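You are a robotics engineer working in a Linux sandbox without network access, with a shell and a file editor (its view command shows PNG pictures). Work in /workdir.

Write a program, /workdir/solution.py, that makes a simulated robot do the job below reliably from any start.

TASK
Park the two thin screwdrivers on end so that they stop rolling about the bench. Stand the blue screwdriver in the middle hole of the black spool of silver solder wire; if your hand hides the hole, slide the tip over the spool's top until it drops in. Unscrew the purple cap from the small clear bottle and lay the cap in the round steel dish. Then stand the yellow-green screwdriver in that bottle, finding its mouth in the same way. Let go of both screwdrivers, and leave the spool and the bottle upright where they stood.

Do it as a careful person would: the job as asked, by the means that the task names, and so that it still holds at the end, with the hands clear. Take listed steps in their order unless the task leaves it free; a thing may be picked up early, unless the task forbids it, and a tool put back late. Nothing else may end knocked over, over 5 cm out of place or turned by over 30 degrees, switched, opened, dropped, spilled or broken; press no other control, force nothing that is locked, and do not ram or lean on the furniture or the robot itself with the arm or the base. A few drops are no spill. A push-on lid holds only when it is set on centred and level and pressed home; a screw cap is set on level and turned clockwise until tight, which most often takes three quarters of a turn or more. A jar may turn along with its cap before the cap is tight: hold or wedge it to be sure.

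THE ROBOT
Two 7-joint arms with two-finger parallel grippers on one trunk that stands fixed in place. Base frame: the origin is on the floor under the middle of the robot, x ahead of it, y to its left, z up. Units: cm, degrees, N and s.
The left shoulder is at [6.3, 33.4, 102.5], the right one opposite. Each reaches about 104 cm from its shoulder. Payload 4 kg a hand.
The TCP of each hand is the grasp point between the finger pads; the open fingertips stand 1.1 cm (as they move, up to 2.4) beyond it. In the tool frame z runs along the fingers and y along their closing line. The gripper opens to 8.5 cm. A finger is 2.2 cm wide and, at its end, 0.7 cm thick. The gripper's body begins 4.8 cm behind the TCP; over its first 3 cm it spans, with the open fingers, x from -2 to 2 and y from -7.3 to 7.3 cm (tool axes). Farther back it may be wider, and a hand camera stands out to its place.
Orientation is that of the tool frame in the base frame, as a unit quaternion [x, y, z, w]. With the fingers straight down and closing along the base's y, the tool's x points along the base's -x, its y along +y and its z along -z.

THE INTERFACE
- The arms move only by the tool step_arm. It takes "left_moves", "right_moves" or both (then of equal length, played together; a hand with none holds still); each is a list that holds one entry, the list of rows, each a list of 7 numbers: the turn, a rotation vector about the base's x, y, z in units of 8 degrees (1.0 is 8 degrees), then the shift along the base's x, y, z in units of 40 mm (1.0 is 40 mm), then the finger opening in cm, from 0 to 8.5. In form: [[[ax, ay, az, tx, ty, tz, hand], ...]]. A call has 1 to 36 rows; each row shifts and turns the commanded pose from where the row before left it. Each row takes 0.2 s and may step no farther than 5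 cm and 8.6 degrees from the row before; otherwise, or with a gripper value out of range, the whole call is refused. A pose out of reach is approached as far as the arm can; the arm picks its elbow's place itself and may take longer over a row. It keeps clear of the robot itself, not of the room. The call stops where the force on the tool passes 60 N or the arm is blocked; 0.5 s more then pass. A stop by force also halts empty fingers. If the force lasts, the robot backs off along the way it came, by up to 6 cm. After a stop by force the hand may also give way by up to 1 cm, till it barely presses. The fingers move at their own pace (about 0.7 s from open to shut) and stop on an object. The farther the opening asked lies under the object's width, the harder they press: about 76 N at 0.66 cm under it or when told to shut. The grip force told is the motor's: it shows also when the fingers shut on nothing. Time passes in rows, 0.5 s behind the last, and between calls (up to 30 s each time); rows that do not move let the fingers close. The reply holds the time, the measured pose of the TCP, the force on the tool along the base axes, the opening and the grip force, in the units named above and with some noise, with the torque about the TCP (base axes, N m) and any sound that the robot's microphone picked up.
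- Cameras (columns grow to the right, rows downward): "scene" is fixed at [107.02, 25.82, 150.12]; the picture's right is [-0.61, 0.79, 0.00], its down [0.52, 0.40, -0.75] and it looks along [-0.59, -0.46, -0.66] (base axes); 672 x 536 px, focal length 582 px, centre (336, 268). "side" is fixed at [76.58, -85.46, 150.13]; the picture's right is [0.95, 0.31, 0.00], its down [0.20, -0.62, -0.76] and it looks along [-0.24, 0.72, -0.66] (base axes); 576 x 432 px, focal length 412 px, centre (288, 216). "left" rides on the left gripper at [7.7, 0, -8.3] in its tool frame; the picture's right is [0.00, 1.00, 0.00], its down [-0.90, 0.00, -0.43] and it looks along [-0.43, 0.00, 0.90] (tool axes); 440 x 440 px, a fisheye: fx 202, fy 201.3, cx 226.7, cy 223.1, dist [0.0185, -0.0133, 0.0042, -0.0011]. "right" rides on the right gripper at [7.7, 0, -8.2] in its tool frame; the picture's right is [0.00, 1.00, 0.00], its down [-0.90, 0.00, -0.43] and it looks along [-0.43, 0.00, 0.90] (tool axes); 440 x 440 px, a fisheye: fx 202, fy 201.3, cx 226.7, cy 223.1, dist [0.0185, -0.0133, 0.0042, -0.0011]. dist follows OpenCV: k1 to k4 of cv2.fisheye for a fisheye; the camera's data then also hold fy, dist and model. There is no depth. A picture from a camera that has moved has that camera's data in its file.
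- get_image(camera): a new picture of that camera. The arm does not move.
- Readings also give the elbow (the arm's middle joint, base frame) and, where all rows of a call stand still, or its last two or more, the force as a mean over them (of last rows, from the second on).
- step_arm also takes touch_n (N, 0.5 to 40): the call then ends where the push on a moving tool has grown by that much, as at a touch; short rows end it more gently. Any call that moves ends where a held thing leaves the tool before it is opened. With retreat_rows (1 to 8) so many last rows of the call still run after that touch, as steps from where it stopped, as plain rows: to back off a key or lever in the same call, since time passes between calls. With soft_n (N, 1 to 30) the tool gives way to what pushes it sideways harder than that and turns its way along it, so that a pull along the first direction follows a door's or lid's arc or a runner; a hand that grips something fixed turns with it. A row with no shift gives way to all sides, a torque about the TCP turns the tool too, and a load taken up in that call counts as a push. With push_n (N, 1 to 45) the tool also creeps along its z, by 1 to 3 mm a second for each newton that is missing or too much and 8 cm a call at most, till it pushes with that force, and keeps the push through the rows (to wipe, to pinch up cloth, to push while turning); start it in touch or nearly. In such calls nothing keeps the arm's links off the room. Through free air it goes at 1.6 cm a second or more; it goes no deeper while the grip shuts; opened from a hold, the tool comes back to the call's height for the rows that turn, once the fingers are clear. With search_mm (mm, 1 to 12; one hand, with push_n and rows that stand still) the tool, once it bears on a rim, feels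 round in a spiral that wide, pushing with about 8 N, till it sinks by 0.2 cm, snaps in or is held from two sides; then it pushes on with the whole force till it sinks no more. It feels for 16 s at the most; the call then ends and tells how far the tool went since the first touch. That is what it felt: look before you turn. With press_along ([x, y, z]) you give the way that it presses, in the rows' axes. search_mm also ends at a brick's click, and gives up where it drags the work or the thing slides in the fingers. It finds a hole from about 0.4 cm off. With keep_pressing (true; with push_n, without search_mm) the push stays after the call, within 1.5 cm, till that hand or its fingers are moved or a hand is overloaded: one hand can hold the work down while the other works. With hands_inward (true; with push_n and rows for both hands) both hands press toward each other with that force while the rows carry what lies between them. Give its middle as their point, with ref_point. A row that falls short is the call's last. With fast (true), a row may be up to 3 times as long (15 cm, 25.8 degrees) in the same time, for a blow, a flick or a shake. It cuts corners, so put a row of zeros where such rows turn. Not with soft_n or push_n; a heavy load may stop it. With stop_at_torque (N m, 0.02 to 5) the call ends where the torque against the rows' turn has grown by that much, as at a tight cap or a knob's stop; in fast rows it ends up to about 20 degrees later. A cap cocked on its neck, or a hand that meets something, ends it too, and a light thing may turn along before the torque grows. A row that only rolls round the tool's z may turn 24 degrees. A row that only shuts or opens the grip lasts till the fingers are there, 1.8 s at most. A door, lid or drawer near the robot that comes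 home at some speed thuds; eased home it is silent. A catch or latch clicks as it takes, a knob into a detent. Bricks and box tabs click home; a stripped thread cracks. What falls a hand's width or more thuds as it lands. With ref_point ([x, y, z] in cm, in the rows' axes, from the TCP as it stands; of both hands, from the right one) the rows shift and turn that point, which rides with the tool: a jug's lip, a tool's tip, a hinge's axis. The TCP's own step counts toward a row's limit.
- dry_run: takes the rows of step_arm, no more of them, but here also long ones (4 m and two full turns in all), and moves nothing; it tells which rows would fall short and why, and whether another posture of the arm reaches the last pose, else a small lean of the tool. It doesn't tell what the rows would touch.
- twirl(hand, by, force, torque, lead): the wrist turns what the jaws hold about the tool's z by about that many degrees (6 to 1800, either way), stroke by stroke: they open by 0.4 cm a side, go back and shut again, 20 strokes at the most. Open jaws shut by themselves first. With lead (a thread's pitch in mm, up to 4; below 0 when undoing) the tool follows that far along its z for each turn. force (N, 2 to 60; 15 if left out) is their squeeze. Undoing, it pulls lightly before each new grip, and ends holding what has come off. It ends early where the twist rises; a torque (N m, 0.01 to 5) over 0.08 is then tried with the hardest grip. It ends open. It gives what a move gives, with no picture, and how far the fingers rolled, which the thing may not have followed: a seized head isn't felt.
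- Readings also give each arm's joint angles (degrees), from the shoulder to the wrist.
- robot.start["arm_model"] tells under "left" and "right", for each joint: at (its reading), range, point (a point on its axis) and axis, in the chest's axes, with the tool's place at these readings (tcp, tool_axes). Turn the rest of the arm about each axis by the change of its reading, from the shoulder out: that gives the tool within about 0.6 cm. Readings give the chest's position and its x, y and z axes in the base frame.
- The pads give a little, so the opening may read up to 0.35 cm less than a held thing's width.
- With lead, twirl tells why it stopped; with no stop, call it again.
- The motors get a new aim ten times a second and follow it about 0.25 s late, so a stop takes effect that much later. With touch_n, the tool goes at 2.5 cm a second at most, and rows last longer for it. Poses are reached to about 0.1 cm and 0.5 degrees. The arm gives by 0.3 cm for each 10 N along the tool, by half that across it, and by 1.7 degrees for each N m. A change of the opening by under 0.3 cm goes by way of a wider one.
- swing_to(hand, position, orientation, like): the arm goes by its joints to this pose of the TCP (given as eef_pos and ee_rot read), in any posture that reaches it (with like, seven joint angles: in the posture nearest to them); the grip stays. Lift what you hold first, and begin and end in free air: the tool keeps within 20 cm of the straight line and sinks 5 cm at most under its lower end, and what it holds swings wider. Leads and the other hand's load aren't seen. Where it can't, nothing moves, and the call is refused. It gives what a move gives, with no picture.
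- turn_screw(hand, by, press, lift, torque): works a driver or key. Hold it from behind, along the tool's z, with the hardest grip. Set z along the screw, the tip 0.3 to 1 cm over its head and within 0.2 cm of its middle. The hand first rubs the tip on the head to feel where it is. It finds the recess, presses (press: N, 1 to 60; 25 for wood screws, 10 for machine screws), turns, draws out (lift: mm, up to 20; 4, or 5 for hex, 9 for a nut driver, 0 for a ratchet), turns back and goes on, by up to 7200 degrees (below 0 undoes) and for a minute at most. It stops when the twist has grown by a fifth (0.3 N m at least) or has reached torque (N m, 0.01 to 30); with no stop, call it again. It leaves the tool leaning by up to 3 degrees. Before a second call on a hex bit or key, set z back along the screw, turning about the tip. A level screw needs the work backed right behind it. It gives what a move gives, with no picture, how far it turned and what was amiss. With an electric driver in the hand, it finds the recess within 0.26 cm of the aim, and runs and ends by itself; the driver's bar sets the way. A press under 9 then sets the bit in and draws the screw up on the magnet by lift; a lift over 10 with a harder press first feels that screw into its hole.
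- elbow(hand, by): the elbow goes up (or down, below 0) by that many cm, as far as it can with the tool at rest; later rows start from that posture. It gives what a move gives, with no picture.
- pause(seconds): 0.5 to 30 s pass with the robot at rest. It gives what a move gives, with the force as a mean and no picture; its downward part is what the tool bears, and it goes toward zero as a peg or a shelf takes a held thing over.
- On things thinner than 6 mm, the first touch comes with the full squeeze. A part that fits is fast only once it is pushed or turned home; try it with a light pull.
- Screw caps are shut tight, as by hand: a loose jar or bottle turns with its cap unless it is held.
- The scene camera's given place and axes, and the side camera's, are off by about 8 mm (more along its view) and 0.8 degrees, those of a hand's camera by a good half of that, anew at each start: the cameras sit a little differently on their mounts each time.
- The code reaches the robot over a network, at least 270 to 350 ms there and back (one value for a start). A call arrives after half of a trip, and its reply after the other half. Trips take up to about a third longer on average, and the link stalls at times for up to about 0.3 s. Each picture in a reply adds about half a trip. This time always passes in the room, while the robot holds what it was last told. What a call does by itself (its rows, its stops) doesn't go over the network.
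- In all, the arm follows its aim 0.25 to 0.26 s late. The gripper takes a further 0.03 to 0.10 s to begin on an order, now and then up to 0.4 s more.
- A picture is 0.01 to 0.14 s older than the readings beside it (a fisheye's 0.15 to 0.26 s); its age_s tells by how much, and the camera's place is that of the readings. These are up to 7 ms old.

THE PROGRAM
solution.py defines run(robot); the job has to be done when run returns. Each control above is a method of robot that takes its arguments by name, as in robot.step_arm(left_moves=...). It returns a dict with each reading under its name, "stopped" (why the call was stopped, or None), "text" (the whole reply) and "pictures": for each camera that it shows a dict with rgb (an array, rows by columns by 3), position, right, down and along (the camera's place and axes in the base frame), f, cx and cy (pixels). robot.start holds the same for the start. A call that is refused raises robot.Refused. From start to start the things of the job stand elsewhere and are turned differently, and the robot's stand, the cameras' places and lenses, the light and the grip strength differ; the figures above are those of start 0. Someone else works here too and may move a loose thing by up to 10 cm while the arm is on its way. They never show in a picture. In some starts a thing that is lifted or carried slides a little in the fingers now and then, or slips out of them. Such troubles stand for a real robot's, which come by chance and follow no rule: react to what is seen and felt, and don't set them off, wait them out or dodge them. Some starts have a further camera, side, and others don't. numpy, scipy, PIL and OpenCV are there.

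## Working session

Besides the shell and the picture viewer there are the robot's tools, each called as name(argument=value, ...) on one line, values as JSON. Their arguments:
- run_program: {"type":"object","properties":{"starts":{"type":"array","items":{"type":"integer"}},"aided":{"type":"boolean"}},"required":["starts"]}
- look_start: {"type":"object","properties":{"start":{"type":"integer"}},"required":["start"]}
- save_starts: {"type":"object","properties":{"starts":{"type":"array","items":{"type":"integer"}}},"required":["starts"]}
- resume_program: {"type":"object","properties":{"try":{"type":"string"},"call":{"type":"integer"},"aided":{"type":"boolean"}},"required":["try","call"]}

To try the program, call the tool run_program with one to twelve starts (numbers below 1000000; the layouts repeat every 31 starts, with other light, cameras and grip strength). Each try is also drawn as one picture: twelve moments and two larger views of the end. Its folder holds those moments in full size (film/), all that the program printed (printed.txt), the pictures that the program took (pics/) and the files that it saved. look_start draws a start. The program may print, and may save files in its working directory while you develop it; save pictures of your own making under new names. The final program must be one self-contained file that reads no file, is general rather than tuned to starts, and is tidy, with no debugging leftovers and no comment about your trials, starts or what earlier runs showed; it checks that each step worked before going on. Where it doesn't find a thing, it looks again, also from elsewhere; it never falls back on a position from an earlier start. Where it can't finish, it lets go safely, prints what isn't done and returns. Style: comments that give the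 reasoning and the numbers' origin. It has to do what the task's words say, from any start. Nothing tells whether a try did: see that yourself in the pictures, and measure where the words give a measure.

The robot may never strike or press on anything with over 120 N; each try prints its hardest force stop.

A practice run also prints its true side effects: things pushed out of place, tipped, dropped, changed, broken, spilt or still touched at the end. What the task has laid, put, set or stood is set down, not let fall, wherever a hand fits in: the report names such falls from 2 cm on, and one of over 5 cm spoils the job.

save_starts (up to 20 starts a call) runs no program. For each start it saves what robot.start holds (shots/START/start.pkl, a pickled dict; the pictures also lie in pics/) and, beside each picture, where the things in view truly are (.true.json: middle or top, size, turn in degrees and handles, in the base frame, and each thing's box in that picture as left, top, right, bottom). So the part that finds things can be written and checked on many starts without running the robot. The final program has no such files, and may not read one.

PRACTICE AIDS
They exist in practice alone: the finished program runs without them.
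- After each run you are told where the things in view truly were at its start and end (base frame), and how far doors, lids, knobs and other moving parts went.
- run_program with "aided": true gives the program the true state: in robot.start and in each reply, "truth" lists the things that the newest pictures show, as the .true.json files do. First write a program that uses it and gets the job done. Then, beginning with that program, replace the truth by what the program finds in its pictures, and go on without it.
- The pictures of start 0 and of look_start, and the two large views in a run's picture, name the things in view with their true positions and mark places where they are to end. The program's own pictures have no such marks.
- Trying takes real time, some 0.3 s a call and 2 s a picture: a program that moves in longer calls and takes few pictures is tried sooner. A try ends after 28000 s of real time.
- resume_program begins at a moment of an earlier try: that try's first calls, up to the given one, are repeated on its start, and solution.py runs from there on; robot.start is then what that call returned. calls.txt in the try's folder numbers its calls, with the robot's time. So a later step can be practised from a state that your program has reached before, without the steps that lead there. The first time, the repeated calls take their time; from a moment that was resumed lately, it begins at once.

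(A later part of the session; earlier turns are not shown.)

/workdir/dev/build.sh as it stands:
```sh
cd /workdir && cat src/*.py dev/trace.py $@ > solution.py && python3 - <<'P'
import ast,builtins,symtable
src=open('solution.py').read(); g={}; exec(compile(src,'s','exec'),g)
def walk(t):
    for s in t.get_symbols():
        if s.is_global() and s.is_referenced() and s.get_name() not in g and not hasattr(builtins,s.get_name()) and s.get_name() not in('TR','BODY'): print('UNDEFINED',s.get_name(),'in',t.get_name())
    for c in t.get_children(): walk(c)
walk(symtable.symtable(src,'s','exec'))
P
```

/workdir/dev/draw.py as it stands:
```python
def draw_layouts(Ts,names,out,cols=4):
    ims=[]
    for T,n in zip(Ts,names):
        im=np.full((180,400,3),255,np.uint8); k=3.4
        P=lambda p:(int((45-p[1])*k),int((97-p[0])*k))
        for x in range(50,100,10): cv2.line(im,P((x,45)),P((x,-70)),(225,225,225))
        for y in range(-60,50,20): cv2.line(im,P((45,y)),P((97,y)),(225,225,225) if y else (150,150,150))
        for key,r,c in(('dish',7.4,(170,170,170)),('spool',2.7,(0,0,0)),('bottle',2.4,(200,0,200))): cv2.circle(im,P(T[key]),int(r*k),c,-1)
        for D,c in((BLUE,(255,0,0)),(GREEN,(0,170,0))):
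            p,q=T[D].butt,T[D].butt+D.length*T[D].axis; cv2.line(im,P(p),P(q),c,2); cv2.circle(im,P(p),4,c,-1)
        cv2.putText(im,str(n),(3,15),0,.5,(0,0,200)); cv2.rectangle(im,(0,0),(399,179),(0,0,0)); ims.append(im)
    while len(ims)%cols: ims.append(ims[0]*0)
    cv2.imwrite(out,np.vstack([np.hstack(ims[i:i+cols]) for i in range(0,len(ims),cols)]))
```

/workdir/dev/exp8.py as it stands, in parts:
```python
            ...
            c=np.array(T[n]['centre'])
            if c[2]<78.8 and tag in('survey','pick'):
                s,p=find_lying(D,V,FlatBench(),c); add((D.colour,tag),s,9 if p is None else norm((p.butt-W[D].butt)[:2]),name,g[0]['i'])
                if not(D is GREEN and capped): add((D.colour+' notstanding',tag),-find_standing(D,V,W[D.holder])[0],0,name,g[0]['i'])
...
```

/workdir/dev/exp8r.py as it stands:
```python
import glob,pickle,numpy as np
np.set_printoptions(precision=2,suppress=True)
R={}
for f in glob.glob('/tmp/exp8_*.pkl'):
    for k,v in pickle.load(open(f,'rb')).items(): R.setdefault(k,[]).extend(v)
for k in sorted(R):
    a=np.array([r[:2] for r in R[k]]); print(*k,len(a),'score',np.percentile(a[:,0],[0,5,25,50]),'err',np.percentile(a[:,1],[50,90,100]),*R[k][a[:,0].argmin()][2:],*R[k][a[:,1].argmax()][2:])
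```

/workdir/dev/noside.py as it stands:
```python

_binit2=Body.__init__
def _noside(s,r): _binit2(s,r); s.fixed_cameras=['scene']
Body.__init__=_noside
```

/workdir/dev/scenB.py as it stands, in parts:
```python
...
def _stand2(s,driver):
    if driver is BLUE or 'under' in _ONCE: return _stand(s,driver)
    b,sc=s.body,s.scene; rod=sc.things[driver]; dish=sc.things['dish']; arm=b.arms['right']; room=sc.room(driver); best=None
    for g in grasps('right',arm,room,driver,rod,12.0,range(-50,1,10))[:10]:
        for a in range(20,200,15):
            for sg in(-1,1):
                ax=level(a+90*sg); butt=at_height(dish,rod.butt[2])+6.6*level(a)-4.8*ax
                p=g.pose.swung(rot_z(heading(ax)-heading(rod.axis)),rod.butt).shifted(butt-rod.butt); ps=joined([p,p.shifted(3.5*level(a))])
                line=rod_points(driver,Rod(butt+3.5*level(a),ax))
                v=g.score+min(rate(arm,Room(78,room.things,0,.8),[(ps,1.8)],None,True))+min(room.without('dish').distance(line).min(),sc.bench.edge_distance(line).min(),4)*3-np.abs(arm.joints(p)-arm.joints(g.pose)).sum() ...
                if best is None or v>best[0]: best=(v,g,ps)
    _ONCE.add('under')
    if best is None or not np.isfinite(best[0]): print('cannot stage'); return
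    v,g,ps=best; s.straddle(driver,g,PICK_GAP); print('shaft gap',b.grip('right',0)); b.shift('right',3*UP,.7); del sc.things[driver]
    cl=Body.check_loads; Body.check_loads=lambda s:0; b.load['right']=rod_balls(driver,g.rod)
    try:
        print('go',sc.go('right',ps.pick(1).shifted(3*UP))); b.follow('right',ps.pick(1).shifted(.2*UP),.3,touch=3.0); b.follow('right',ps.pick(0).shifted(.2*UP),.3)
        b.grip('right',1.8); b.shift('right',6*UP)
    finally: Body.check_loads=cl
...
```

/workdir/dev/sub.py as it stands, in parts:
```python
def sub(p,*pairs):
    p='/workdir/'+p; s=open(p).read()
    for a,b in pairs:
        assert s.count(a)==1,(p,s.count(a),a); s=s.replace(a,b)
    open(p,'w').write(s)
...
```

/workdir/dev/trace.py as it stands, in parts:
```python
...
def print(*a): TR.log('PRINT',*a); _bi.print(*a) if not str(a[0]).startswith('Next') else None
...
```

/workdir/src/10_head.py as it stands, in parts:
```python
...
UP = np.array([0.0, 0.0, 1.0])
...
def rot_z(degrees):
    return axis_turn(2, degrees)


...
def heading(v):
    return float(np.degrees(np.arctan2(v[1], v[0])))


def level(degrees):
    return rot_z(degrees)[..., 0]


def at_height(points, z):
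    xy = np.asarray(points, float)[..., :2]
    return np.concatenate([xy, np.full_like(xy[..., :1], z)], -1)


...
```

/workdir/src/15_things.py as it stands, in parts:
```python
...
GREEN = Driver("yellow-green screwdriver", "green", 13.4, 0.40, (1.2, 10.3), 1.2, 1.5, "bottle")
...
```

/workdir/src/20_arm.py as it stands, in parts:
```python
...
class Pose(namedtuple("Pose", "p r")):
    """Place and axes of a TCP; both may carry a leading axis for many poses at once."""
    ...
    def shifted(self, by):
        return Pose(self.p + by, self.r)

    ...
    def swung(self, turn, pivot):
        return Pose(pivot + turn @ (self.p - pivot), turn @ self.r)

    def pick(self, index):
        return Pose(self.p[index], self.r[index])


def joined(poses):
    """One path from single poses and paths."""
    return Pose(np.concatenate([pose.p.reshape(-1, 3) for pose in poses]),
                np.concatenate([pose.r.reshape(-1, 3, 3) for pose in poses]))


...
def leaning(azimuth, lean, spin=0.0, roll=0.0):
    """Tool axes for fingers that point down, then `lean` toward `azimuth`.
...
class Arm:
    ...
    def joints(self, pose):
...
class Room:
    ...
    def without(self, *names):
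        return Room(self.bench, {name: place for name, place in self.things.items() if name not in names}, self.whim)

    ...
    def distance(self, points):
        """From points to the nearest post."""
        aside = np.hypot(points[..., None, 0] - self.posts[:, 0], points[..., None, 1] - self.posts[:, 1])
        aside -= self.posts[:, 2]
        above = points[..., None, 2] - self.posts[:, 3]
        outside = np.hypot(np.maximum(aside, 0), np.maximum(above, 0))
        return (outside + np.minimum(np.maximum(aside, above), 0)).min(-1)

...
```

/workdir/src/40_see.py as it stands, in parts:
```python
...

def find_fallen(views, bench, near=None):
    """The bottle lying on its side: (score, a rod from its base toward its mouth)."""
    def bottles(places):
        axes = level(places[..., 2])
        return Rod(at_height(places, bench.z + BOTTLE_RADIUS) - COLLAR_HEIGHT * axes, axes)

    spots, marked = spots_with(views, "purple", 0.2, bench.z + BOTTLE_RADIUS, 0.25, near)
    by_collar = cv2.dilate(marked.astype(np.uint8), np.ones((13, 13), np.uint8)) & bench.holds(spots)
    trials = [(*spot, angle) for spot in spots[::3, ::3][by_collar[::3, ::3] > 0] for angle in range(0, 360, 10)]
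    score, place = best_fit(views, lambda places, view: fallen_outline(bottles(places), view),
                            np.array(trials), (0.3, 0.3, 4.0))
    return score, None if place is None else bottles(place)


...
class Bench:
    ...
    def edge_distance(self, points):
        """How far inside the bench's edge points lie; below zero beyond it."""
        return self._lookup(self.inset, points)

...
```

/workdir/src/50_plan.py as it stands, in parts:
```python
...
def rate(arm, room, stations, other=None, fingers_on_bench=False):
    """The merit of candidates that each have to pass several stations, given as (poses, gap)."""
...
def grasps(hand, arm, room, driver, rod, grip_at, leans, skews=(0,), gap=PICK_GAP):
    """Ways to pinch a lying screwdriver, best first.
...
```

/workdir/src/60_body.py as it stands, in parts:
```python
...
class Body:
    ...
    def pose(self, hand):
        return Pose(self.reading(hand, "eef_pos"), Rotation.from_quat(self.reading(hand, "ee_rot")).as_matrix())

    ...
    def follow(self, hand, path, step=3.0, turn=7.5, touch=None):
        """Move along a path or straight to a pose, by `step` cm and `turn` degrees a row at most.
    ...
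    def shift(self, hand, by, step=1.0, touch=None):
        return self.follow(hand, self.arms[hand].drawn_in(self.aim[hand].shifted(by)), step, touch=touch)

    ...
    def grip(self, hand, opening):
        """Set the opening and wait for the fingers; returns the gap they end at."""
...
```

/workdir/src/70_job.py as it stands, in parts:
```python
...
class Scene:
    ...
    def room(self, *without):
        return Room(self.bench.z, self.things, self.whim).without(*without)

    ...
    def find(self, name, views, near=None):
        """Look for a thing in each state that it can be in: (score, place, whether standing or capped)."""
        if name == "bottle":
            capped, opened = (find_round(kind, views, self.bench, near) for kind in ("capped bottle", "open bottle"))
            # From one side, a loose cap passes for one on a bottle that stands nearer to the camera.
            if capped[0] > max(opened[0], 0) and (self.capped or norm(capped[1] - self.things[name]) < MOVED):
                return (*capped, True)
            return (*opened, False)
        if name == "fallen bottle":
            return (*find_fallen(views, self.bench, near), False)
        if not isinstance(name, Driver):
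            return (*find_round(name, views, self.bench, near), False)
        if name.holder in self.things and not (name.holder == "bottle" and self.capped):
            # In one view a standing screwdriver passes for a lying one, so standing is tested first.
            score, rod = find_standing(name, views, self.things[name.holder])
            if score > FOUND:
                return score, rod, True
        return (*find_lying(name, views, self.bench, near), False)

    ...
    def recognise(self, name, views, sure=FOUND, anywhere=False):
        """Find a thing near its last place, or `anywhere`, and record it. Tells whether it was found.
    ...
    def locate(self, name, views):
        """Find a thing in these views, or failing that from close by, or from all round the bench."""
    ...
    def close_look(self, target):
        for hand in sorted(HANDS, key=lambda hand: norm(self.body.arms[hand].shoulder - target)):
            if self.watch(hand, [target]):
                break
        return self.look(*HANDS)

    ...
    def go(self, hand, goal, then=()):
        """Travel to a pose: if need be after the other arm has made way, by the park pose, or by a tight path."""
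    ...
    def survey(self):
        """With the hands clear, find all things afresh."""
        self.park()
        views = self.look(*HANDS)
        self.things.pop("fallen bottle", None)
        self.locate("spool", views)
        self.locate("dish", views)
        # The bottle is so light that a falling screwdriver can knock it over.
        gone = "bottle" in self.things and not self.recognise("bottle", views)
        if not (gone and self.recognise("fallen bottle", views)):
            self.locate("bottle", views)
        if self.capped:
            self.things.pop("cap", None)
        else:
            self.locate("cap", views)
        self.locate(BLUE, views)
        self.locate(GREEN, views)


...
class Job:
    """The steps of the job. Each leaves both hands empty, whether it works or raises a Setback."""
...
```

View /tmp/fb.png

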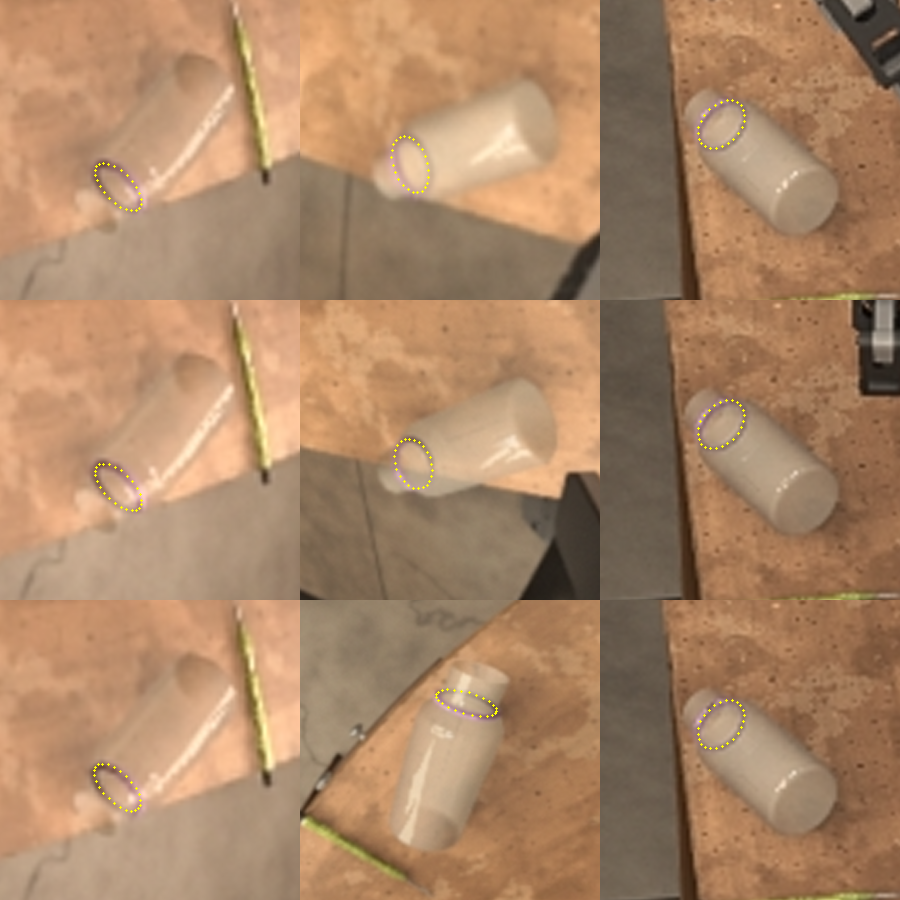

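```bash
cd /workdir && cat > /tmp/e.py <<'E'
exec(open('/workdir/dev/sub.py').read())
sub('src/70_job.py',
('''        # The bottle is so light that a falling screwdriver can knock it over.
        gone = "bottle" in self.things and not self.recognise("bottle", views)
        if not (gone and self.recognise("fallen bottle", views)):
            self.locate("bottle", views)
''','''        try:
            self.locate("bottle", views)
        except Setback:
            if "bottle" not in self.things:
                raise
            # It is so light that a falling screwdriver can knock it over.
            self.locate("fallen bottle", self.close_look(self.things["bottle"]))
'''),
('''            return (*find_fallen(views, self.bench, near), False)''','''            return (*find_fallen(views, self.bench, self.things["bottle"]), False)'''))
sub('src/40_see.py',
('''def find_fallen(views, bench, near=None):
    """The bottle lying on its side: (score, a rod from its base toward its mouth)."""''','''def find_fallen(views, bench, near):
    """The bottle lying on its side near where it stood: (score, a rod from its base toward its mouth)."""'''))
E
python3 /tmp/e.py; sed -i "s/tag in('survey','pick'):/tag in('survey','pick','reach_for'):/; s/9 if p is None else norm((p.butt-W\[D\].butt)\[:2\]),name/9 if p is None else norm(p.butt-W[D].butt),name/" dev/exp8.py; rm -f /tmp/exp8_*; (python3 dev/exp8.py 18.{62..67} & python3 dev/exp8.py 18.{68..73}; wait); python3 dev/exp8r.py
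```

```text
blue pick 32 score [0.62 0.63 0.73 0.75] err [0.22 0.3  0.34] 18.68 34 18.72 22
blue survey 16 score [0.54 0.64 0.71 0.73] err [0.23 0.34 0.35] 18.68 26 18.62 14
blue notstanding pick 32 score [-0.22 -0.18 -0.12 -0.1 ] err [0. 0. 0.] 18.65 30 18.62 18
blue notstanding survey 16 score [-0.13 -0.13 -0.1  -0.08] err [0. 0. 0.] 18.65 14 18.62 14
blue standing survey 50 score [0.47 0.47 0.54 0.6 ] err [0. 0. 0.] 18.70 57 18.62 38
cap survey 37 score [0.58 0.59 0.66 0.8 ] err [0.18 0.43 0.46] 18.72 84 18.73 84
capped bottle close_look 2 score [0.82 0.82 0.82 0.82] err [0.06 0.06 0.06] 18.70 42 18.70 42
capped bottle let_go 12 score [0.6  0.65 0.78 0.81] err [0.13 0.29 0.32] 18.73 34 18.68 46
capped bottle measure 25 score [0.59 0.61 0.78 0.79] err [0.12 0.29 0.35] 18.73 26 18.68 42
capped bottle pick 32 score [0.68 0.71 0.75 0.8 ] err [0.11 0.26 0.4 ] 18.65 22 18.64 22
capped bottle reach_for_bottle 26 score [0.55 0.66 0.75 0.78] err [0.11 0.18 0.25] 18.73 46 18.67 46
capped bottle survey 29 score [0.71 0.71 0.78 0.82] err [0.08 0.15 0.17] 18.62 38 18.69 14
capped bottle unscrew 12 score [0.58 0.61 0.68 0.69] err [0.12 0.2  0.23] 18.73 56 18.67 56
dish close_look 24 score [0.5  0.54 0.59 0.63] err [0.17 0.32 0.55] 18.73 124 18.73 124
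dish lay_in_dish 12 score [0.61 0.62 0.65 0.68] err [0.14 0.18 0.25] 18.72 76 18.72 76
dish let_go 24 score [0.26 0.39 0.46 0.58] err [0.33 0.65 0.67] 18.73 116 18.73 116
dish measure 64 score [0.24 0.39 0.5  0.61] err [0.26 0.59 0.74] 18.73 112 18.64 104
dish pick 82 score [0.13 0.41 0.54 0.62] err [0.27 0.52 4.14] 18.73 80 18.73 80
dish reach_for_bottle 26 score [0.47 0.49 0.54 0.59] err [0.2  0.35 0.55] 18.65 58 18.73 46
dish set_cap_down 12 score [0.64 0.64 0.68 0.73] err [0.11 0.17 0.22] 18.72 80 18.72 80
dish survey 66 score [0.56 0.57 0.6  0.66] err [0.16 0.42 0.48] 18.64 14 18.64 84
dish unscrew 12 score [0.38 0.39 0.5  0.57] err [0.28 0.36 0.4 ] 18.67 56 18.65 68
green pick 82 score [0.6  0.64 0.71 0.74] err [ 0.32  7.35 13.75] 18.72 22 18.69 172
green survey 54 score [0.63 0.64 0.72 0.76] err [ 0.31  0.47 13.72] 18.67 108 18.69 164
green notstanding pick 50 score [-0.23 -0.17 -0.11 -0.07] err [0. 0. 0.] 18.66 72 18.62 72
green notstanding survey 25 score [-0.13 -0.13 -0.1  -0.08] err [0. 0. 0.] 18.62 68 18.62 68
green standing survey 12 score [0.45 0.46 0.49 0.53] err [0. 0. 0.] 18.71 108 18.62 104
open bottle close_look 22 score [0.58 0.63 0.68 0.72] err [0.09 0.15 0.16] 18.70 123 18.67 92
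open bottle lay_in_dish 12 score [0.6  0.6  0.66 0.71] err [0.12 0.19 0.2 ] 18.64 76 18.68 72
open bottle let_go 12 score [0.47 0.49 0.65 0.73] err [0.1  0.18 0.3 ] 18.72 120 18.72 120
open bottle measure 39 score [0.44 0.51 0.69 0.77] err [0.08 0.13 0.15] 18.73 112 18.69 220
open bottle pick 50 score [0.13 0.37 0.61 0.76] err [ 0.1   0.17 13.46] 18.62 88 18.67 84
open bottle set_cap_down 12 score [0.52 0.52 0.58 0.64] err [0.11 0.18 0.2 ] 18.72 80 18.67 64
open bottle survey 37 score [0.53 0.54 0.62 0.66] err [0.1  0.14 0.16] 18.64 112 18.65 104
spool close_look 24 score [0.67 0.68 0.72 0.74] err [0.07 0.12 0.14] 18.68 108 18.67 92
spool lay_in_dish 12 score [0.01 0.4  0.75 0.76] err [ 0.09  0.12 18.26] 18.68 72 18.68 72
spool let_go 24 score [0.49 0.54 0.65 0.71] err [0.09 0.19 0.23] 18.62 100 18.71 34
spool measure 64 score [0.29 0.54 0.68 0.72] err [0.11 0.16 0.27] 18.68 42 18.69 30
spool pick 82 score [0.1  0.47 0.75 0.78] err [ 0.1   0.15 12.06] 18.69 100 18.69 104
spool reach_for_bottle 26 score [0.65 0.66 0.71 0.76] err [0.07 0.14 0.16] 18.69 46 18.69 46
spool set_cap_down 12 score [0.06 0.43 0.75 0.76] err [ 0.09  0.1  16.26] 18.68 76 18.68 76
spool survey 66 score [0.72 0.72 0.73 0.75] err [0.09 0.11 0.14] 18.70 57 18.67 136
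spool unscrew 12 score [0.07 0.12 0.64 0.78] err [ 0.12  2.28 14.64] 18.66 56 18.66 56
```

```bash
cd /workdir && sh dev/build.sh && cat dev/mock2.sh && cat dev/mock.py && time sh dev/mock2.sh 0 40
```

```text
cd /workdir; export OMP_NUM_THREADS=1 OPENBLAS_NUM_THREADS=1; m=$(( ($1+$2)/2 ))
python3 dev/mock.py $1 $m > /tmp/a.txt 2>&1 &  python3 dev/mock.py $m $2 > /tmp/b.txt 2>&1; wait; cat /tmp/a.txt /tmp/b.txt | grep -v "ok .* $"
# kinematic mock: python3 dev/mock.py first last   (ids <20: known layouts; else random)
import sys
exec(open('/workdir/dev/lib.py').read()); exec(open('/workdir/dev/draw.py').read())
def pts(T,k):
    if isinstance(k,Driver): return T[k].butt+np.linspace(0,k.length,12)[:,None]*T[k].axis,0.5
    return T[k][None],{'spool':2.7,'bottle':2.4,'dish':7.4}[k]
def okay(T,g=1.2):
    for a,b in itertools.combinations(T,2):
        (p,r),(q,s)=pts(T,a),pts(T,b)
        if norm((p[:,None]-q)[...,:2]).min()-r-s<(g if isinstance(a,Driver) or isinstance(b,Driver) else 3.5): return False
    return all(53<pts(T,D)[0][:,0].min() and pts(T,D)[0][:,0].max()<91 for D in(BLUE,GREEN) if D in T)
def layout(i):
    if i<20: return load_start(i)[1]
    g=np.random.default_rng(i)
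    while True:
        U=lambda a,b,c,d,z=78:np.array([g.uniform(a,b),g.uniform(c,d),z])
        T={'spool':U(56,84,-13,30),'bottle':U(55,84,-42,-4),'dish':U(62,84,-58,-34)}
        for D in(BLUE,GREEN):
            ax=level(g.uniform(-180,180)); T[D]=Rod(U(54,85,-30,26,78+D.radius)-ax*D.length/2,ax)
        if norm((T['bottle']-ARMS['left'].shoulder)[:2])>96: continue
        if i>=1000:
            D=(BLUE,GREEN)[i%2]; k=('bottle','spool','dish',(GREEN,BLUE)[i%2])[i//2%4]; ax=T[D].axis; n=np.cross(ax,UP)*g.choice([-1,1]); c,r=pts(T,k)
            T[D]=Rod(at_height(c[g.integers(len(c))],78+D.radius)+n*((5.8 if k=='dish' else r)+.55+g.uniform(0,.5))-ax*g.uniform(0,D.length),ax)
            if okay({a:T[a] for a in T if a!=k}) and okay({a:T[a] for a in T if a!=D}) and (k=='dish' or okay(T,0)): return T
        elif okay(T): return T
class FakeBench:
    z=78.0
    def __init__(s,W): s.W=W; s.edge=min(63,min(pts(W,k)[0][:,0].min()-pts(W,k)[1] for k in W)-3)
    def edge_distance(s,p): return p[...,0]-s.edge
    def bare_spots(s,*a): return lambda p:(p[...,0]>s.edge+5)&(p[...,0]<86)&(norm((p-s.W['dish'])[...,:2])>9)&(p[...,1]<50)
class FakeRobot:
    class Refused(Exception): pass
    def __init__(s,W):
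        s.W=W; s.held={h:None for h in HANDS}; s.g={h:8.5 for h in HANDS}; s.capped=True; s.turn=0; s.standing=set(); s.calls=0; s.worst=(9,''); s.apart=9; s.high=Counter(); s.out=s.rows=0
        s.P={h:Pose(ARMS[h].shoulder+[53,-3*ARMS[h].side,4],leaning(-10*ARMS[h].side,30)) for h in HANDS}
        s.start={**_M,**s.reply()}
    def reply(s,stopped=None,**k):
        s.calls+=1; r=dict(stopped=stopped,text='',**k)
        for h in HANDS:
            P=s.P[h]; r.update({h+'_eef_pos':P.p,h+'_ee_rot':Rotation.from_matrix(P.r).as_quat(),h+'_finger_gap':s.g[h],h+'_elbow':ARMS[h].elbow(P),h+'_joint angles':ARMS[h].joints(P),h+'_mean force':[0,0,-9 if s.turn<280 else 0]})
        return r
    def pause(s,seconds): return s.reply()
    def swing_to(s,hand,position,orientation,like):
        s.P[hand]=Pose(np.array(position),Rotation.from_quat(orientation).as_matrix()); LOG.append('swing'); return s.reply()
    def poses(s,k):
        h='left' if 'left_moves' in k else 'right'; P=s.P[h]; out=[]
        for row in k[h+'_moves'][0]: P=Pose(P.p+4*np.array(row[3:6]),turned(8*np.array(row[:3]))@P.r); out.append(P)
        return h,joined(out),row[6]
    def dry_run(s,**k):
        h,P,g=s.poses(k); return dict(text='short' if ARMS[h].slack(P).min()<-.45 else '')
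    def step_arm(s,touch_n=None,**k):
        h,path,g=s.poses(k); W=s.W; P=s.P[h]; H=s.held[h]
        if H and g>s.g[h]:
            if isinstance(H[0],Driver):
                rod=rod_in_room(P,H[1]); W[H[0]]=rod
                if rod.axis[2]<-.8:
                    s.standing.add(H[0])
                    if H[0] is BLUE: t=heading(-rod.axis); ax=-tipped(t,23)@UP; W[BLUE]=Rod(W['spool']-.8*level(t)-11.1*ax,ax)
            elif H[0]=='cap' and s.turn>=280: W['cap']=at_height(P.point(H[1]),78)
            H=s.held[h]=None
        if not H:
            s.g[h]=g; c=P.point([0,0,1.5])
            for D in(BLUE,GREEN):
                if D in W and g<.3 and norm(pts(W,D)[0]-c).min()<1.8: rod=W.pop(D); H=(D,Rod((rod.butt-P.p)@P.r,rod.axis@P.r)); s.g[h]=2*D.radius
            if s.capped and g<3.5 and norm(W['bottle']+10.5*UP-c)<2: H=('cap',(W['bottle']+10.55*UP-P.p)@P.r); s.g[h]=3.5
            elif g<4.7 and norm(W['bottle']+5.5*UP-c)<3: H=('bottle',); s.g[h]=4.7
            s.held[h]=H
        n=len(path.p); stop=None; ex={}
        bad=np.flatnonzero(ARMS[h].slack(path)<-.45)
        if len(bad): n=bad[0]; ex={'out of reach':1}
        if touch_n:
            low=path.points(list(itertools.product((-1.1,1.1),(-s.g[h]/2-.7,s.g[h]/2+.7),[fingertip_reach(s.g[h])])))[...,2].min(-1)-78
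            if H and isinstance(H[0],Driver):
                e=path.points(H[1].butt+np.array([[0],[H[0].length]])*H[1].axis)[...,2]-78
                low=np.minimum(low,e.min(-1)-(HOLDER_FLOOR[H[0].holder] if abs(e[0,0]-e[0,1])>5 else H[0].radius))
            if H and H[0]=='cap': low=path.points([H[1]])[:,0,2]-79.3
            t=np.flatnonzero(low[:n]<0)
            if len(t): n=t[0]+1; stop='touch'; ex={}
        if n:
            run=path.pick(slice(0,n)); s.P[h]=path.pick(n-1)
            if H and isinstance(H[0],Driver): s.high[H[0].colour]=max(s.high[H[0].colour],round(float(((run.points([H[1].butt+5*H[1].axis])[:,0,2]-78)*(abs((run.r@H[1].axis)[:,2])<.9)).max())))
            if H and isinstance(H[0],Driver):
                c=run.points([H[1].butt+5*H[1].axis])[:,0]; s.out+=int((c[:,0]<BENCH.edge+2).sum()); s.rows+=n
            if H and H[0]=='cap' and s.capped: s.turn+=turn_between(P.r,s.P[h].r)[2]; s.capped=s.turn<280
            B=ARMS[h].balls(run,s.g[h]); o=OTHER[h]
            for name in W:
                c=(Room(78,{name:W[name]}).distance(B[0])-B[1])[:,4:].min(); s.worst=min(s.worst,(round(float(c),1),label(name)))
            s.apart=min(s.apart,ball_gap(B,ARMS[o].balls(s.P[o],s.g[o])).min())
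        return s.reply(stop,**ex)
def _ready(s):
    global BENCH; s.bench=BENCH=FakeBench(R.W)
MISHAPS=Setback
def _find(s,name,views,near=None):
    if name not in R.W: return 0,None,False
    return 1,R.W[name],R.capped if name=='bottle' else name in R.standing
Scene.get_ready=_ready; Scene.find=_find; Scene.look=lambda s,*h:[0,0]
Scene.is_credible=lambda s,n,sc,p,v:sc>.5
find_held=lambda d,v,p,held:(1,held)
_p=print
def print(*a): LOG.append(a[0])
def one(i):
    global R,LOG,CHANCE; LOG=[]; CHANCE=np.random.default_rng(0); R=FakeRobot(layout(i)); t=time.process_time(); run(R)
    ok=LOG[-1].startswith('Done'); C=Counter(l[9:] if l[0]=='S' else l for l in LOG[:-1] if not l.startswith('Next'))
    _p(i,'ok  ' if ok else 'FAIL','steps',sum(l.startswith('Next') for l in LOG),'calls',R.calls,'cpu %.0f'%(time.process_time()-t),R.worst,'%.1f'%R.apart,list(R.high.values()),'out',R.out,dict(C) or '',flush=True); return ok
if __name__=='__main__':
    ids=range(int(sys.argv[1]),int(sys.argv[2])) if len(sys.argv)==3 else [int(x) for x in sys.argv[1].split(',')]
    _p('failed',[i for i in ids if not one(i)])
failed []
failed []
real	2m17.175s
user	4m18.571s
sys	0m3.199s
```

```bash
cd /workdir && cat > dev/scenC.py <<'E'

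# dev: staged -- the open bottle pushed over; the green one laid across the dish's rim
_ONCE=set()
def _once(k): return not (k in _ONCE or _ONCE.add(k))
_stand=Job.stand
def _tip(s):
    b,sc=s.body,s.scene; foot=sc.things['bottle']; room=sc.room('bottle'); C=[]
    for a in range(0,360,15):
        line=foot+np.arange(3,16)[:,None]*level(a)
        for az in range(-90,91,30):
            ps=Pose(foot+11.8*UP+np.array([-5.,3.5])[:,None]*level(a),np.array([leaning(az,10)]*2))
            C.append((min(room.distance(line).min(),sc.bench.edge_distance(line).min(),(88-line[:,0]).min(),8)*2+min(rate(b.arms['right'],room,[(ps,0)]))+2*abs(np.cos(np.radians(2*(a-az)))),a,az,ps))
    v,a,az,ps=max(C,key=lambda c:c[0]); b.grip('right',0); print('tip',a,az,sc.go('right',ps.pick(0))); b.follow('right',ps.pick(1),.6); b.shift('right',6*UP)
def _prop(s):
    b,sc=s.body,s.scene; driver=GREEN; rod=sc.things[driver]; dish=sc.things['dish']; arm=b.arms['right']; room=sc.room(driver); best=None
    mode=int(abs(dish[0])*2)%3; off=(3.0,9.0,0.0)[mode]
    for g in grasps('right',arm,room,driver,rod,5.0,range(-20,21,10))[:4]:
        for a in range(60,130,15):
            for sg in(0,180):
                ax=level(a+sg); butt=at_height(dish,78+4.9)+off*level(a)-5.5*ax
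                p=g.pose.swung(rot_z(heading(ax)-heading(rod.axis)),rod.butt).shifted(butt-rod.butt); ps=joined([p,p.shifted(2*UP)])
                v=g.score+min(rate(arm,room.without('dish'),[(ps,1.8)],None,True))-np.abs(arm.joints(p)-arm.joints(g.pose)).sum()/200
                if best is None or v>best[0]: best=(v,g,ps)
    if best is None or not np.isfinite(best[0]): print('cannot stage'); return
    v,g,ps=best; s.pick(driver,g); b.shift('right',3*UP,.7)
    print('prop',off,sc.go('right',ps.pick(1).shifted(2*UP))); b.follow('right',ps.pick(0),.3,touch=3.0); b.grip('right',2.2); b.shift('right',8*UP)
def _stand2(s,driver):
    if driver is GREEN and _once('tip'): return _tip(s)
    if driver is GREEN and _once('prop'): return _prop(s)
    return _stand(s,driver)
Job.stand=_stand2
E
sh dev/build.sh dev/noside.py dev/scenC.py
```

```text
(no output)
```

run_program(starts=[95,96,97,98,99,100], aided=true)

```text
start 95: the program ran to its end; ended at 1818 s after 1244 calls; force stops 0; side effects: rinse bottle tipped; rinse bottle was pushed out of place; picture: runs/021_start95/film.png
truly, at the start (base frame, cm): blue screwdriver middle [79.2, -4.7, 78.5], turned -50.0 degrees; solder spool middle [71.7, 18.9, 79.4], turned 28.0 degrees; small clear bottle middle [73.5, -19.5, 83.6], turned 180.0 degrees; steel parts dish middle [67.9, -39.3, 80.1], turned -23.0 degrees; green screwdriver middle [61.8, 0.4, 78.4], turned 83.0 degrees; lid middle [73.5, -19.5, 88.6], turned 180.0 degrees
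truly, at the end (base frame, cm): blue screwdriver middle [71.0, 20.2, 83.1], turned -116.0 degrees; solder spool middle [71.7, 18.9, 79.4], turned 29.0 degrees; small clear bottle middle [74.9, -12.6, 80.4], turned 169.0 degrees; steel parts dish middle [67.9, -39.3, 80.1], turned -23.0 degrees; green screwdriver middle [61.8, 0.4, 78.4], turned 83.0 degrees; lid middle [68.2, -39.2, 79.3], turned 164.0 degrees; usb plug middle [89.6, 61.5, 110.0], turned 108.0 degrees; charging cable middle [93.6, 25.6, 78.2]; earbud middle [91.7, 60.3, 112.1], turned 130.0 degrees
truly, parts that move: charger switch turns from -9 (shut) to 9 (open) degrees: -9 at the start, -9 to -9 on the way, -9 at the end; top bench drawer unit drawer slides from 0 (shut) to 273 (open) mm: 0 at the start, 0 to 0 on the way, 0 at the end
Setback: the blue screwdriver has moved.
Setback: the left hand has lost what it held.
Setback: the left hand has lost what it held.
tip 75 -30 True
Setback: no hand can stand the bottle up.
Setback: no hand can stand the bottle up.
Setback: no hand can stand the bottle up.
Setback: no hand can stand the bottle up.
Setback: no hand can stand the bottle up.
Setback: no hand can stand the bottle up.
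Setback: no hand can stand the bottle up.
Setback: no hand can stand the bottle up.
Setback: no hand can stand the bottle up.
Setback: no hand can stand the bottle up.
Not done: stand the fallen bottle up again; stand the yellow-green screwdriver in the bottle.
calls 1244 pics 381 cpu 98

start 96: the program ran to its end; ended at 932 s after 595 calls; force stops 0; side effects: dish was pushed out of place; picture: runs/021_start96/film.png
truly, at the start (base frame, cm): blue screwdriver middle [69.3, -10.7, 78.5], turned -25.0 degrees; solder spool middle [81.8, 28.6, 79.4], turned 100.0 degrees; small clear bottle middle [81.6, -20.0, 83.6], turned -94.0 degrees; steel parts dish middle [79.0, -48.7, 80.1], turned -21.0 degrees; green screwdriver middle [71.8, 6.3, 78.4], turned -43.0 degrees
truly, at the end (base frame, cm): blue screwdriver middle [83.1, 27.8, 83.1], turned -30.0 degrees; solder spool middle [81.8, 28.6, 79.4], turned 100.0 degrees; small clear bottle middle [81.4, -20.2, 83.6], turned -94.0 degrees; steel parts dish middle [71.2, -48.1, 80.1], turned -13.0 degrees; green screwdriver middle [81.2, -19.8, 85.1], turned 175.0 degrees; lid middle [72.6, -45.6, 79.3], turned -160.0 degrees
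truly, parts that move: charger switch turns from -9 (shut) to 9 (open) degrees: -9 at the start, -9 to -9 on the way, -9 at the end
tip 0 -90 False
Setback: the right hand did not get to its pose.
prop 0.0 True
Setback: the yellow-green screwdriver has moved.
Setback: no hand can get at the yellow-green screwdriver.
Setback: no hand can get at the yellow-green screwdriver.
Setback: no hand can get at the yellow-green screwdriver.
Setback: no hand can get at the yellow-green screwdriver.
Done: both screwdrivers stand and the cap lies in the dish.
calls 595 pics 182 cpu 62

start 97: the program ran to its end; ended at 1964 s after 1340 calls; force stops 0; side effects: rinse bottle tipped; rinse bottle was pushed out of place; picture: runs/021_start97/film.png
truly, at the start (base frame, cm): blue screwdriver middle [57.2, -23.3, 78.5], turned -60.0 degrees; solder spool middle [62.6, -1.5, 79.4], turned 49.0 degrees; small clear bottle middle [72.0, -28.4, 83.6], turned 78.0 degrees; steel parts dish middle [68.2, -41.5, 80.1], turned -94.0 degrees; green screwdriver middle [69.7, -18.2, 78.4], turned -60.0 degrees; lid middle [72.0, -28.4, 88.6], turned 78.0 degrees
truly, at the end (base frame, cm): blue screwdriver middle [61.9, -0.2, 83.2], turned 24.0 degrees; solder spool middle [62.6, -1.5, 79.4], turned 49.0 degrees; small clear bottle middle [64.9, -28.4, 80.4], turned 90.0 degrees; steel parts dish middle [68.2, -41.5, 80.1], turned -94.0 degrees; green screwdriver middle [69.7, -18.2, 78.4], turned -60.0 degrees; lid middle [68.2, -41.7, 79.3], turned 23.0 degrees; charging cable middle [88.6, 30.6, 78.2]; usb plug middle [84.6, 66.5, 110.0], turned 108.0 degrees
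truly, parts that move: charger switch turns from -9 (shut) to 9 (open) degrees: -9 at the start, -9 to -9 on the way, -9 at the end
tip 180 0 True
Setback: 'bottle'.
Setback: 'bottle'.
Setback: 'bottle'.
Setback: 'bottle'.
Setback: 'bottle'.
Setback: 'bottle'.
Setback: 'bottle'.
Setback: 'bottle'.
Setback: 'bottle'.
Setback: 'bottle'.
Not done: stand the fallen bottle up again; stand the yellow-green screwdriver in the bottle.
calls 1340 pics 375 cpu 70

start 98: the program ran to its end; ended at 654 s after 415 calls; force stops 0; side effects: none; picture: runs/021_start98/film.png
truly, at the start (base frame, cm): blue screwdriver middle [75.3, 12.3, 78.5], turned 95.0 degrees; solder spool middle [74.8, -10.5, 79.4], turned -11.0 degrees; small clear bottle middle [81.7, -19.6, 83.6], turned 77.0 degrees; steel parts dish middle [68.6, -35.4, 80.1], turned 132.0 degrees; green screwdriver middle [77.7, -4.0, 78.4], turned -76.0 degrees
truly, at the end (base frame, cm): blue screwdriver middle [73.4, -8.7, 83.2], turned 13.0 degrees; solder spool middle [74.7, -10.5, 79.4], turned -11.0 degrees; small clear bottle middle [81.7, -19.6, 83.6], turned 77.0 degrees; steel parts dish middle [68.6, -35.4, 80.1], turned 132.0 degrees; green screwdriver middle [82.1, -19.6, 85.1], turned -90.0 degrees; lid middle [68.7, -35.5, 79.3], turned -3.0 degrees; charging cable middle [93.6, 30.6, 78.2]
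truly, parts that move: charger switch turns from -9 (shut) to 9 (open) degrees: -9 at the start, -9 to -9 on the way, -9 at the end; top bench drawer unit drawer slides from 0 (shut) to 273 (open) mm: 0 at the start, 0 to 0 on the way, 0 at the end
tip 0 -90 False
Setback: the right hand did not get to its pose.
cannot stage
Done: both screwdrivers stand and the cap lies in the dish.
calls 415 pics 92 cpu 25

start 99: the program ran to its end; ended at 1972 s after 1330 calls; force stops 0; side effects: rinse bottle tipped; rinse bottle was pushed out of place; picture: runs/021_start99/film.png
truly, at the start (base frame, cm): blue screwdriver middle [73.0, -9.2, 78.5], turned -151.0 degrees; solder spool middle [61.5, 7.6, 79.4], turned -89.0 degrees; small clear bottle middle [70.4, -21.7, 83.6], turned 129.0 degrees; steel parts dish middle [71.2, -50.7, 80.1], turned 93.0 degrees; green screwdriver middle [72.1, 2.8, 78.4], turned 119.0 degrees; lid middle [70.4, -21.7, 88.6], turned 129.0 degrees
truly, at the end (base frame, cm): blue screwdriver middle [61.5, 9.1, 83.1], turned -33.0 degrees; solder spool middle [61.5, 7.6, 79.4], turned -89.0 degrees; small clear bottle middle [74.4, -15.9, 80.4], turned 145.0 degrees; steel parts dish middle [71.2, -50.7, 80.1], turned 93.0 degrees; green screwdriver middle [72.1, 2.8, 78.4], turned 119.0 degrees; lid middle [71.2, -50.9, 79.3], turned 99.0 degrees; usb plug middle [84.6, 56.5, 110.0], turned 108.0 degrees; earbud middle [86.7, 55.3, 112.1], turned 130.0 degrees; thick usb cable middle [84.9, 55.9, 121.7]; charging cable middle [88.6, 20.6, 78.2]; neckband pod middle [88.0, 61.5, 105.9], turned 141.0 degrees; usb plug middle [92.7, 58.4, 106.6], turned 129.0 degrees
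truly, parts that move: charger switch turns from -9 (shut) to 9 (open) degrees: -9 at the start, -9 to -9 on the way, -9 at the end; heater knob turns from 0 (shut) to 120 (open) degrees: 0 at the start, 0 to 0 on the way, 0 at the end
Setback: the blue screwdriver does not go into the spool.
Setback: the blue screwdriver has moved.
tip 60 -30 True
Setback: no hand can stand the bottle up.
Setback: no hand can stand the bottle up.
Setback: no hand can stand the bottle up.
Setback: no hand can stand the bottle up.
Setback: no hand can stand the bottle up.
Setback: no hand can stand the bottle up.
Setback: no hand can stand the bottle up.
Setback: no hand can stand the bottle up.
Setback: no hand can stand the bottle up.
Setback: no hand can stand the bottle up.
Not done: stand the fallen bottle up again; stand the yellow-green screwdriver in the bottle.
calls 1330 pics 414 cpu 87

start 100: the program ran to its end; ended at 1829 s after 1216 calls; force stops 0; side effects: rinse bottle tipped; rinse bottle was pushed out of place; picture: runs/021_start100/film.png
truly, at the start (base frame, cm): blue screwdriver middle [73.4, 6.6, 78.5], turned 47.0 degrees; solder spool middle [67.8, 28.9, 79.4], turned -71.0 degrees; small clear bottle middle [55.8, -7.4, 83.6], turned -30.0 degrees; steel parts dish middle [68.0, -31.4, 80.1], turned 91.0 degrees; green screwdriver middle [72.7, -4.6, 78.4], turned -38.0 degrees; lid middle [55.8, -7.4, 88.6], turned -30.0 degrees
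truly, at the end (base frame, cm): blue screwdriver middle [68.5, 30.3, 83.1], turned -48.0 degrees; solder spool middle [67.8, 28.9, 79.4], turned -71.0 degrees; small clear bottle middle [60.3, -2.1, 80.4], turned -40.0 degrees; steel parts dish middle [68.0, -31.4, 80.1], turned 91.0 degrees; green screwdriver middle [72.7, -4.6, 78.4], turned -38.0 degrees; lid middle [68.2, -31.3, 79.3], turned -56.0 degrees; thick usb cable middle [84.9, 55.9, 121.7]; earbud middle [87.6, 55.3, 120.3], turned 127.0 degrees; earphone cable middle [86.9, 55.4, 122.1]; usb plug middle [86.0, 57.1, 121.7], turned 139.0 degrees; charging cable middle [88.6, 20.6, 78.2]
truly, parts that move: charger switch turns from -9 (shut) to 9 (open) degrees: -9 at the start, -9 to -9 on the way, -9 at the end; heater knob turns from 0 (shut) to 120 (open) degrees: 0 at the start, 0 to 0 on the way, 0 at the end
tip 45 -60 True
Setback: 'bottle'.
Setback: 'bottle'.
Setback: 'bottle'.
Setback: 'bottle'.
Setback: 'bottle'.
Setback: 'bottle'.
Setback: 'bottle'.
Setback: 'bottle'.
Setback: 'bottle'.
Setback: 'bottle'.
Not done: stand the fallen bottle up again; stand the yellow-green screwdriver in the bottle.
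calls 1216 pics 366 cpu 64
```

```bash
cd /workdir && cat dev/tr.sh dev/seg.sh; grep -n "PRINT\|>>\|TRUTH" runs/021_start99/trace.txt | head -70 | cut -c1-170
```

```text
# tr.sh run start [before]
grep -v "find \|pics\|elbow" /workdir/runs/$(printf %03d $1)_start$2/trace.txt | sed 's/the force on the tool changed by as much as was asked/TOUCH/; s/ q \[[^]]*\]//; s/step_ //' | grep -B${3:-10} "PRINT Setback" | cut -c1-190
awk -F'[][]' "\$2>=$3 && \$2<=$4" /workdir/runs/$(printf %03d $1)_start$2/trace.txt | grep -v "find \(spool\|bottle\|dish\|blue\|green\)\|find_standing\|elbow\| go " | sed 's/the force on the tool changed by as much as was asked/TOUCH/; s/ q \[[^]]*\]//; s/step_ //' | cut -c1-190
1:[0] >> get_ready 
35:[48] >> survey 
43:[52] PRINT Next: stand the blue screwdriver in the spool.
46:[52] >> pick 
73:[73] >> insert 
74:[73] >> take_stance 
87:[83] >> measure 
91:[87] >> take_stance 
98:[91] >> measure 
103:[96] >> lower 
104:[97]     TRUTH blue screwdriver [61.4, 9.1, 87.4] -> [61.4, 8.2, 83.5] -91.0 88
107:[99] >> measure 
112:[104] >> lower 
113:[105]     TRUTH blue screwdriver [61.5, 8.9, 87.2] -> [61.5, 8.2, 83.5] -91.0 90
116:[107] >> measure 
120:[111] >> take_stance 
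128:[116] >> measure 
133:[121] >> lower 
134:[122]     TRUTH blue screwdriver [62.2, 8.6, 87.2] -> [61.9, 8.1, 83.5] -91.0 84
137:[124] >> measure 
142:[129] >> lower 
143:[130]     TRUTH blue screwdriver [62.2, 8.8, 87.1] -> [61.8, 8.1, 83.5] -91.0 83
146:[132] >> measure 
151:[137] >> lower 
152:[138]     TRUTH blue screwdriver [62.2, 8.9, 87.4] -> [61.8, 8.2, 83.5] -90.0 83
155:[140] >> measure 
160:[145] >> lower 
161:[146]     TRUTH blue screwdriver [62.3, 8.9, 87.3] -> [61.9, 8.2, 83.5] -90.0 83
164:[148] >> lay_down 
170:[154]     TRUTH blue screwdriver [73.4, -9.5, 81.6] -> [73.5, -9.4, 79.3] -152.0 3
172:[155]     TRUTH blue screwdriver [73.5, -9.4, 79.3] -> [73.5, -9.3, 78.5] -152.0 3
175:[158]     TRUTH blue screwdriver [73.4, -9.3, 78.7] -> [73.6, -9.2, 78.5] -152.0 45
179:[160] PRINT Setback: the blue screwdriver does not go into the spool.
180:[160] >> survey 
195:[169] PRINT Next: stand the blue screwdriver in the spool.
198:[169] >> pick 
210:[178]     TRUTH blue screwdriver [73.6, -9.2, 78.5] -> [68.4, -8.3, 78.5] -150.0 45
212:[179]     TRUTH blue screwdriver [68.4, -8.3, 78.5] -> [67.5, -8.1, 78.5] -150.0 45
221:[183] PRINT Setback: the blue screwdriver has moved.
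222:[183] >> survey 
234:[190] PRINT Next: stand the blue screwdriver in the spool.
237:[190] >> pick 
267:[214] >> insert 
268:[214] >> take_stance 
285:[228] >> measure 
290:[233] >> lower 
292:[235]     TRUTH blue screwdriver [61.4, 8.3, 84.3] -> [61.4, 8.2, 83.5] -43.0 82
294:[236] >> measure 
298:[240] >> let_go 
299:[241]     TRUTH blue screwdriver [61.4, 8.2, 83.5] -> [61.4, 8.7, 83.4] -43.0 79
301:[242]     TRUTH blue screwdriver [61.4, 8.7, 83.4] -> [61.5, 9.1, 83.1] -33.0 71
309:[249] >> survey 
331:[262] >> close_look 
340:[269] PRINT Next: unscrew the cap.
341:[269] >> uncap 
342:[269] >> reach_for_bottle 
378:[297] >> unscrew 
394:[312]     TRUTH small clear bottle [70.3, -21.7, 83.9] -> [70.3, -21.7, 83.6] 133.0 0
420:[336] >> lay_in_dish 
430:[347] >> set_cap_down 
432:[349]     TRUTH lid [71.2, -50.9, 80.0] -> [71.2, -50.9, 79.4] 99.0 0
439:[357] >> survey 
456:[365] >> close_look 
466:[372] PRINT Next: stand the yellow-green screwdriver in the bottle.
470:[374] PRINT tip 60 -30 True
471:[375]     TRUTH small clear bottle [70.3, -21.7, 83.6] -> [74.4, -15.9, 80.4] 145.0 90
474:[376] >> survey 
489:[386] >> close_look 
496:[392] >> close_look 
564:[451] >> close_look 
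```

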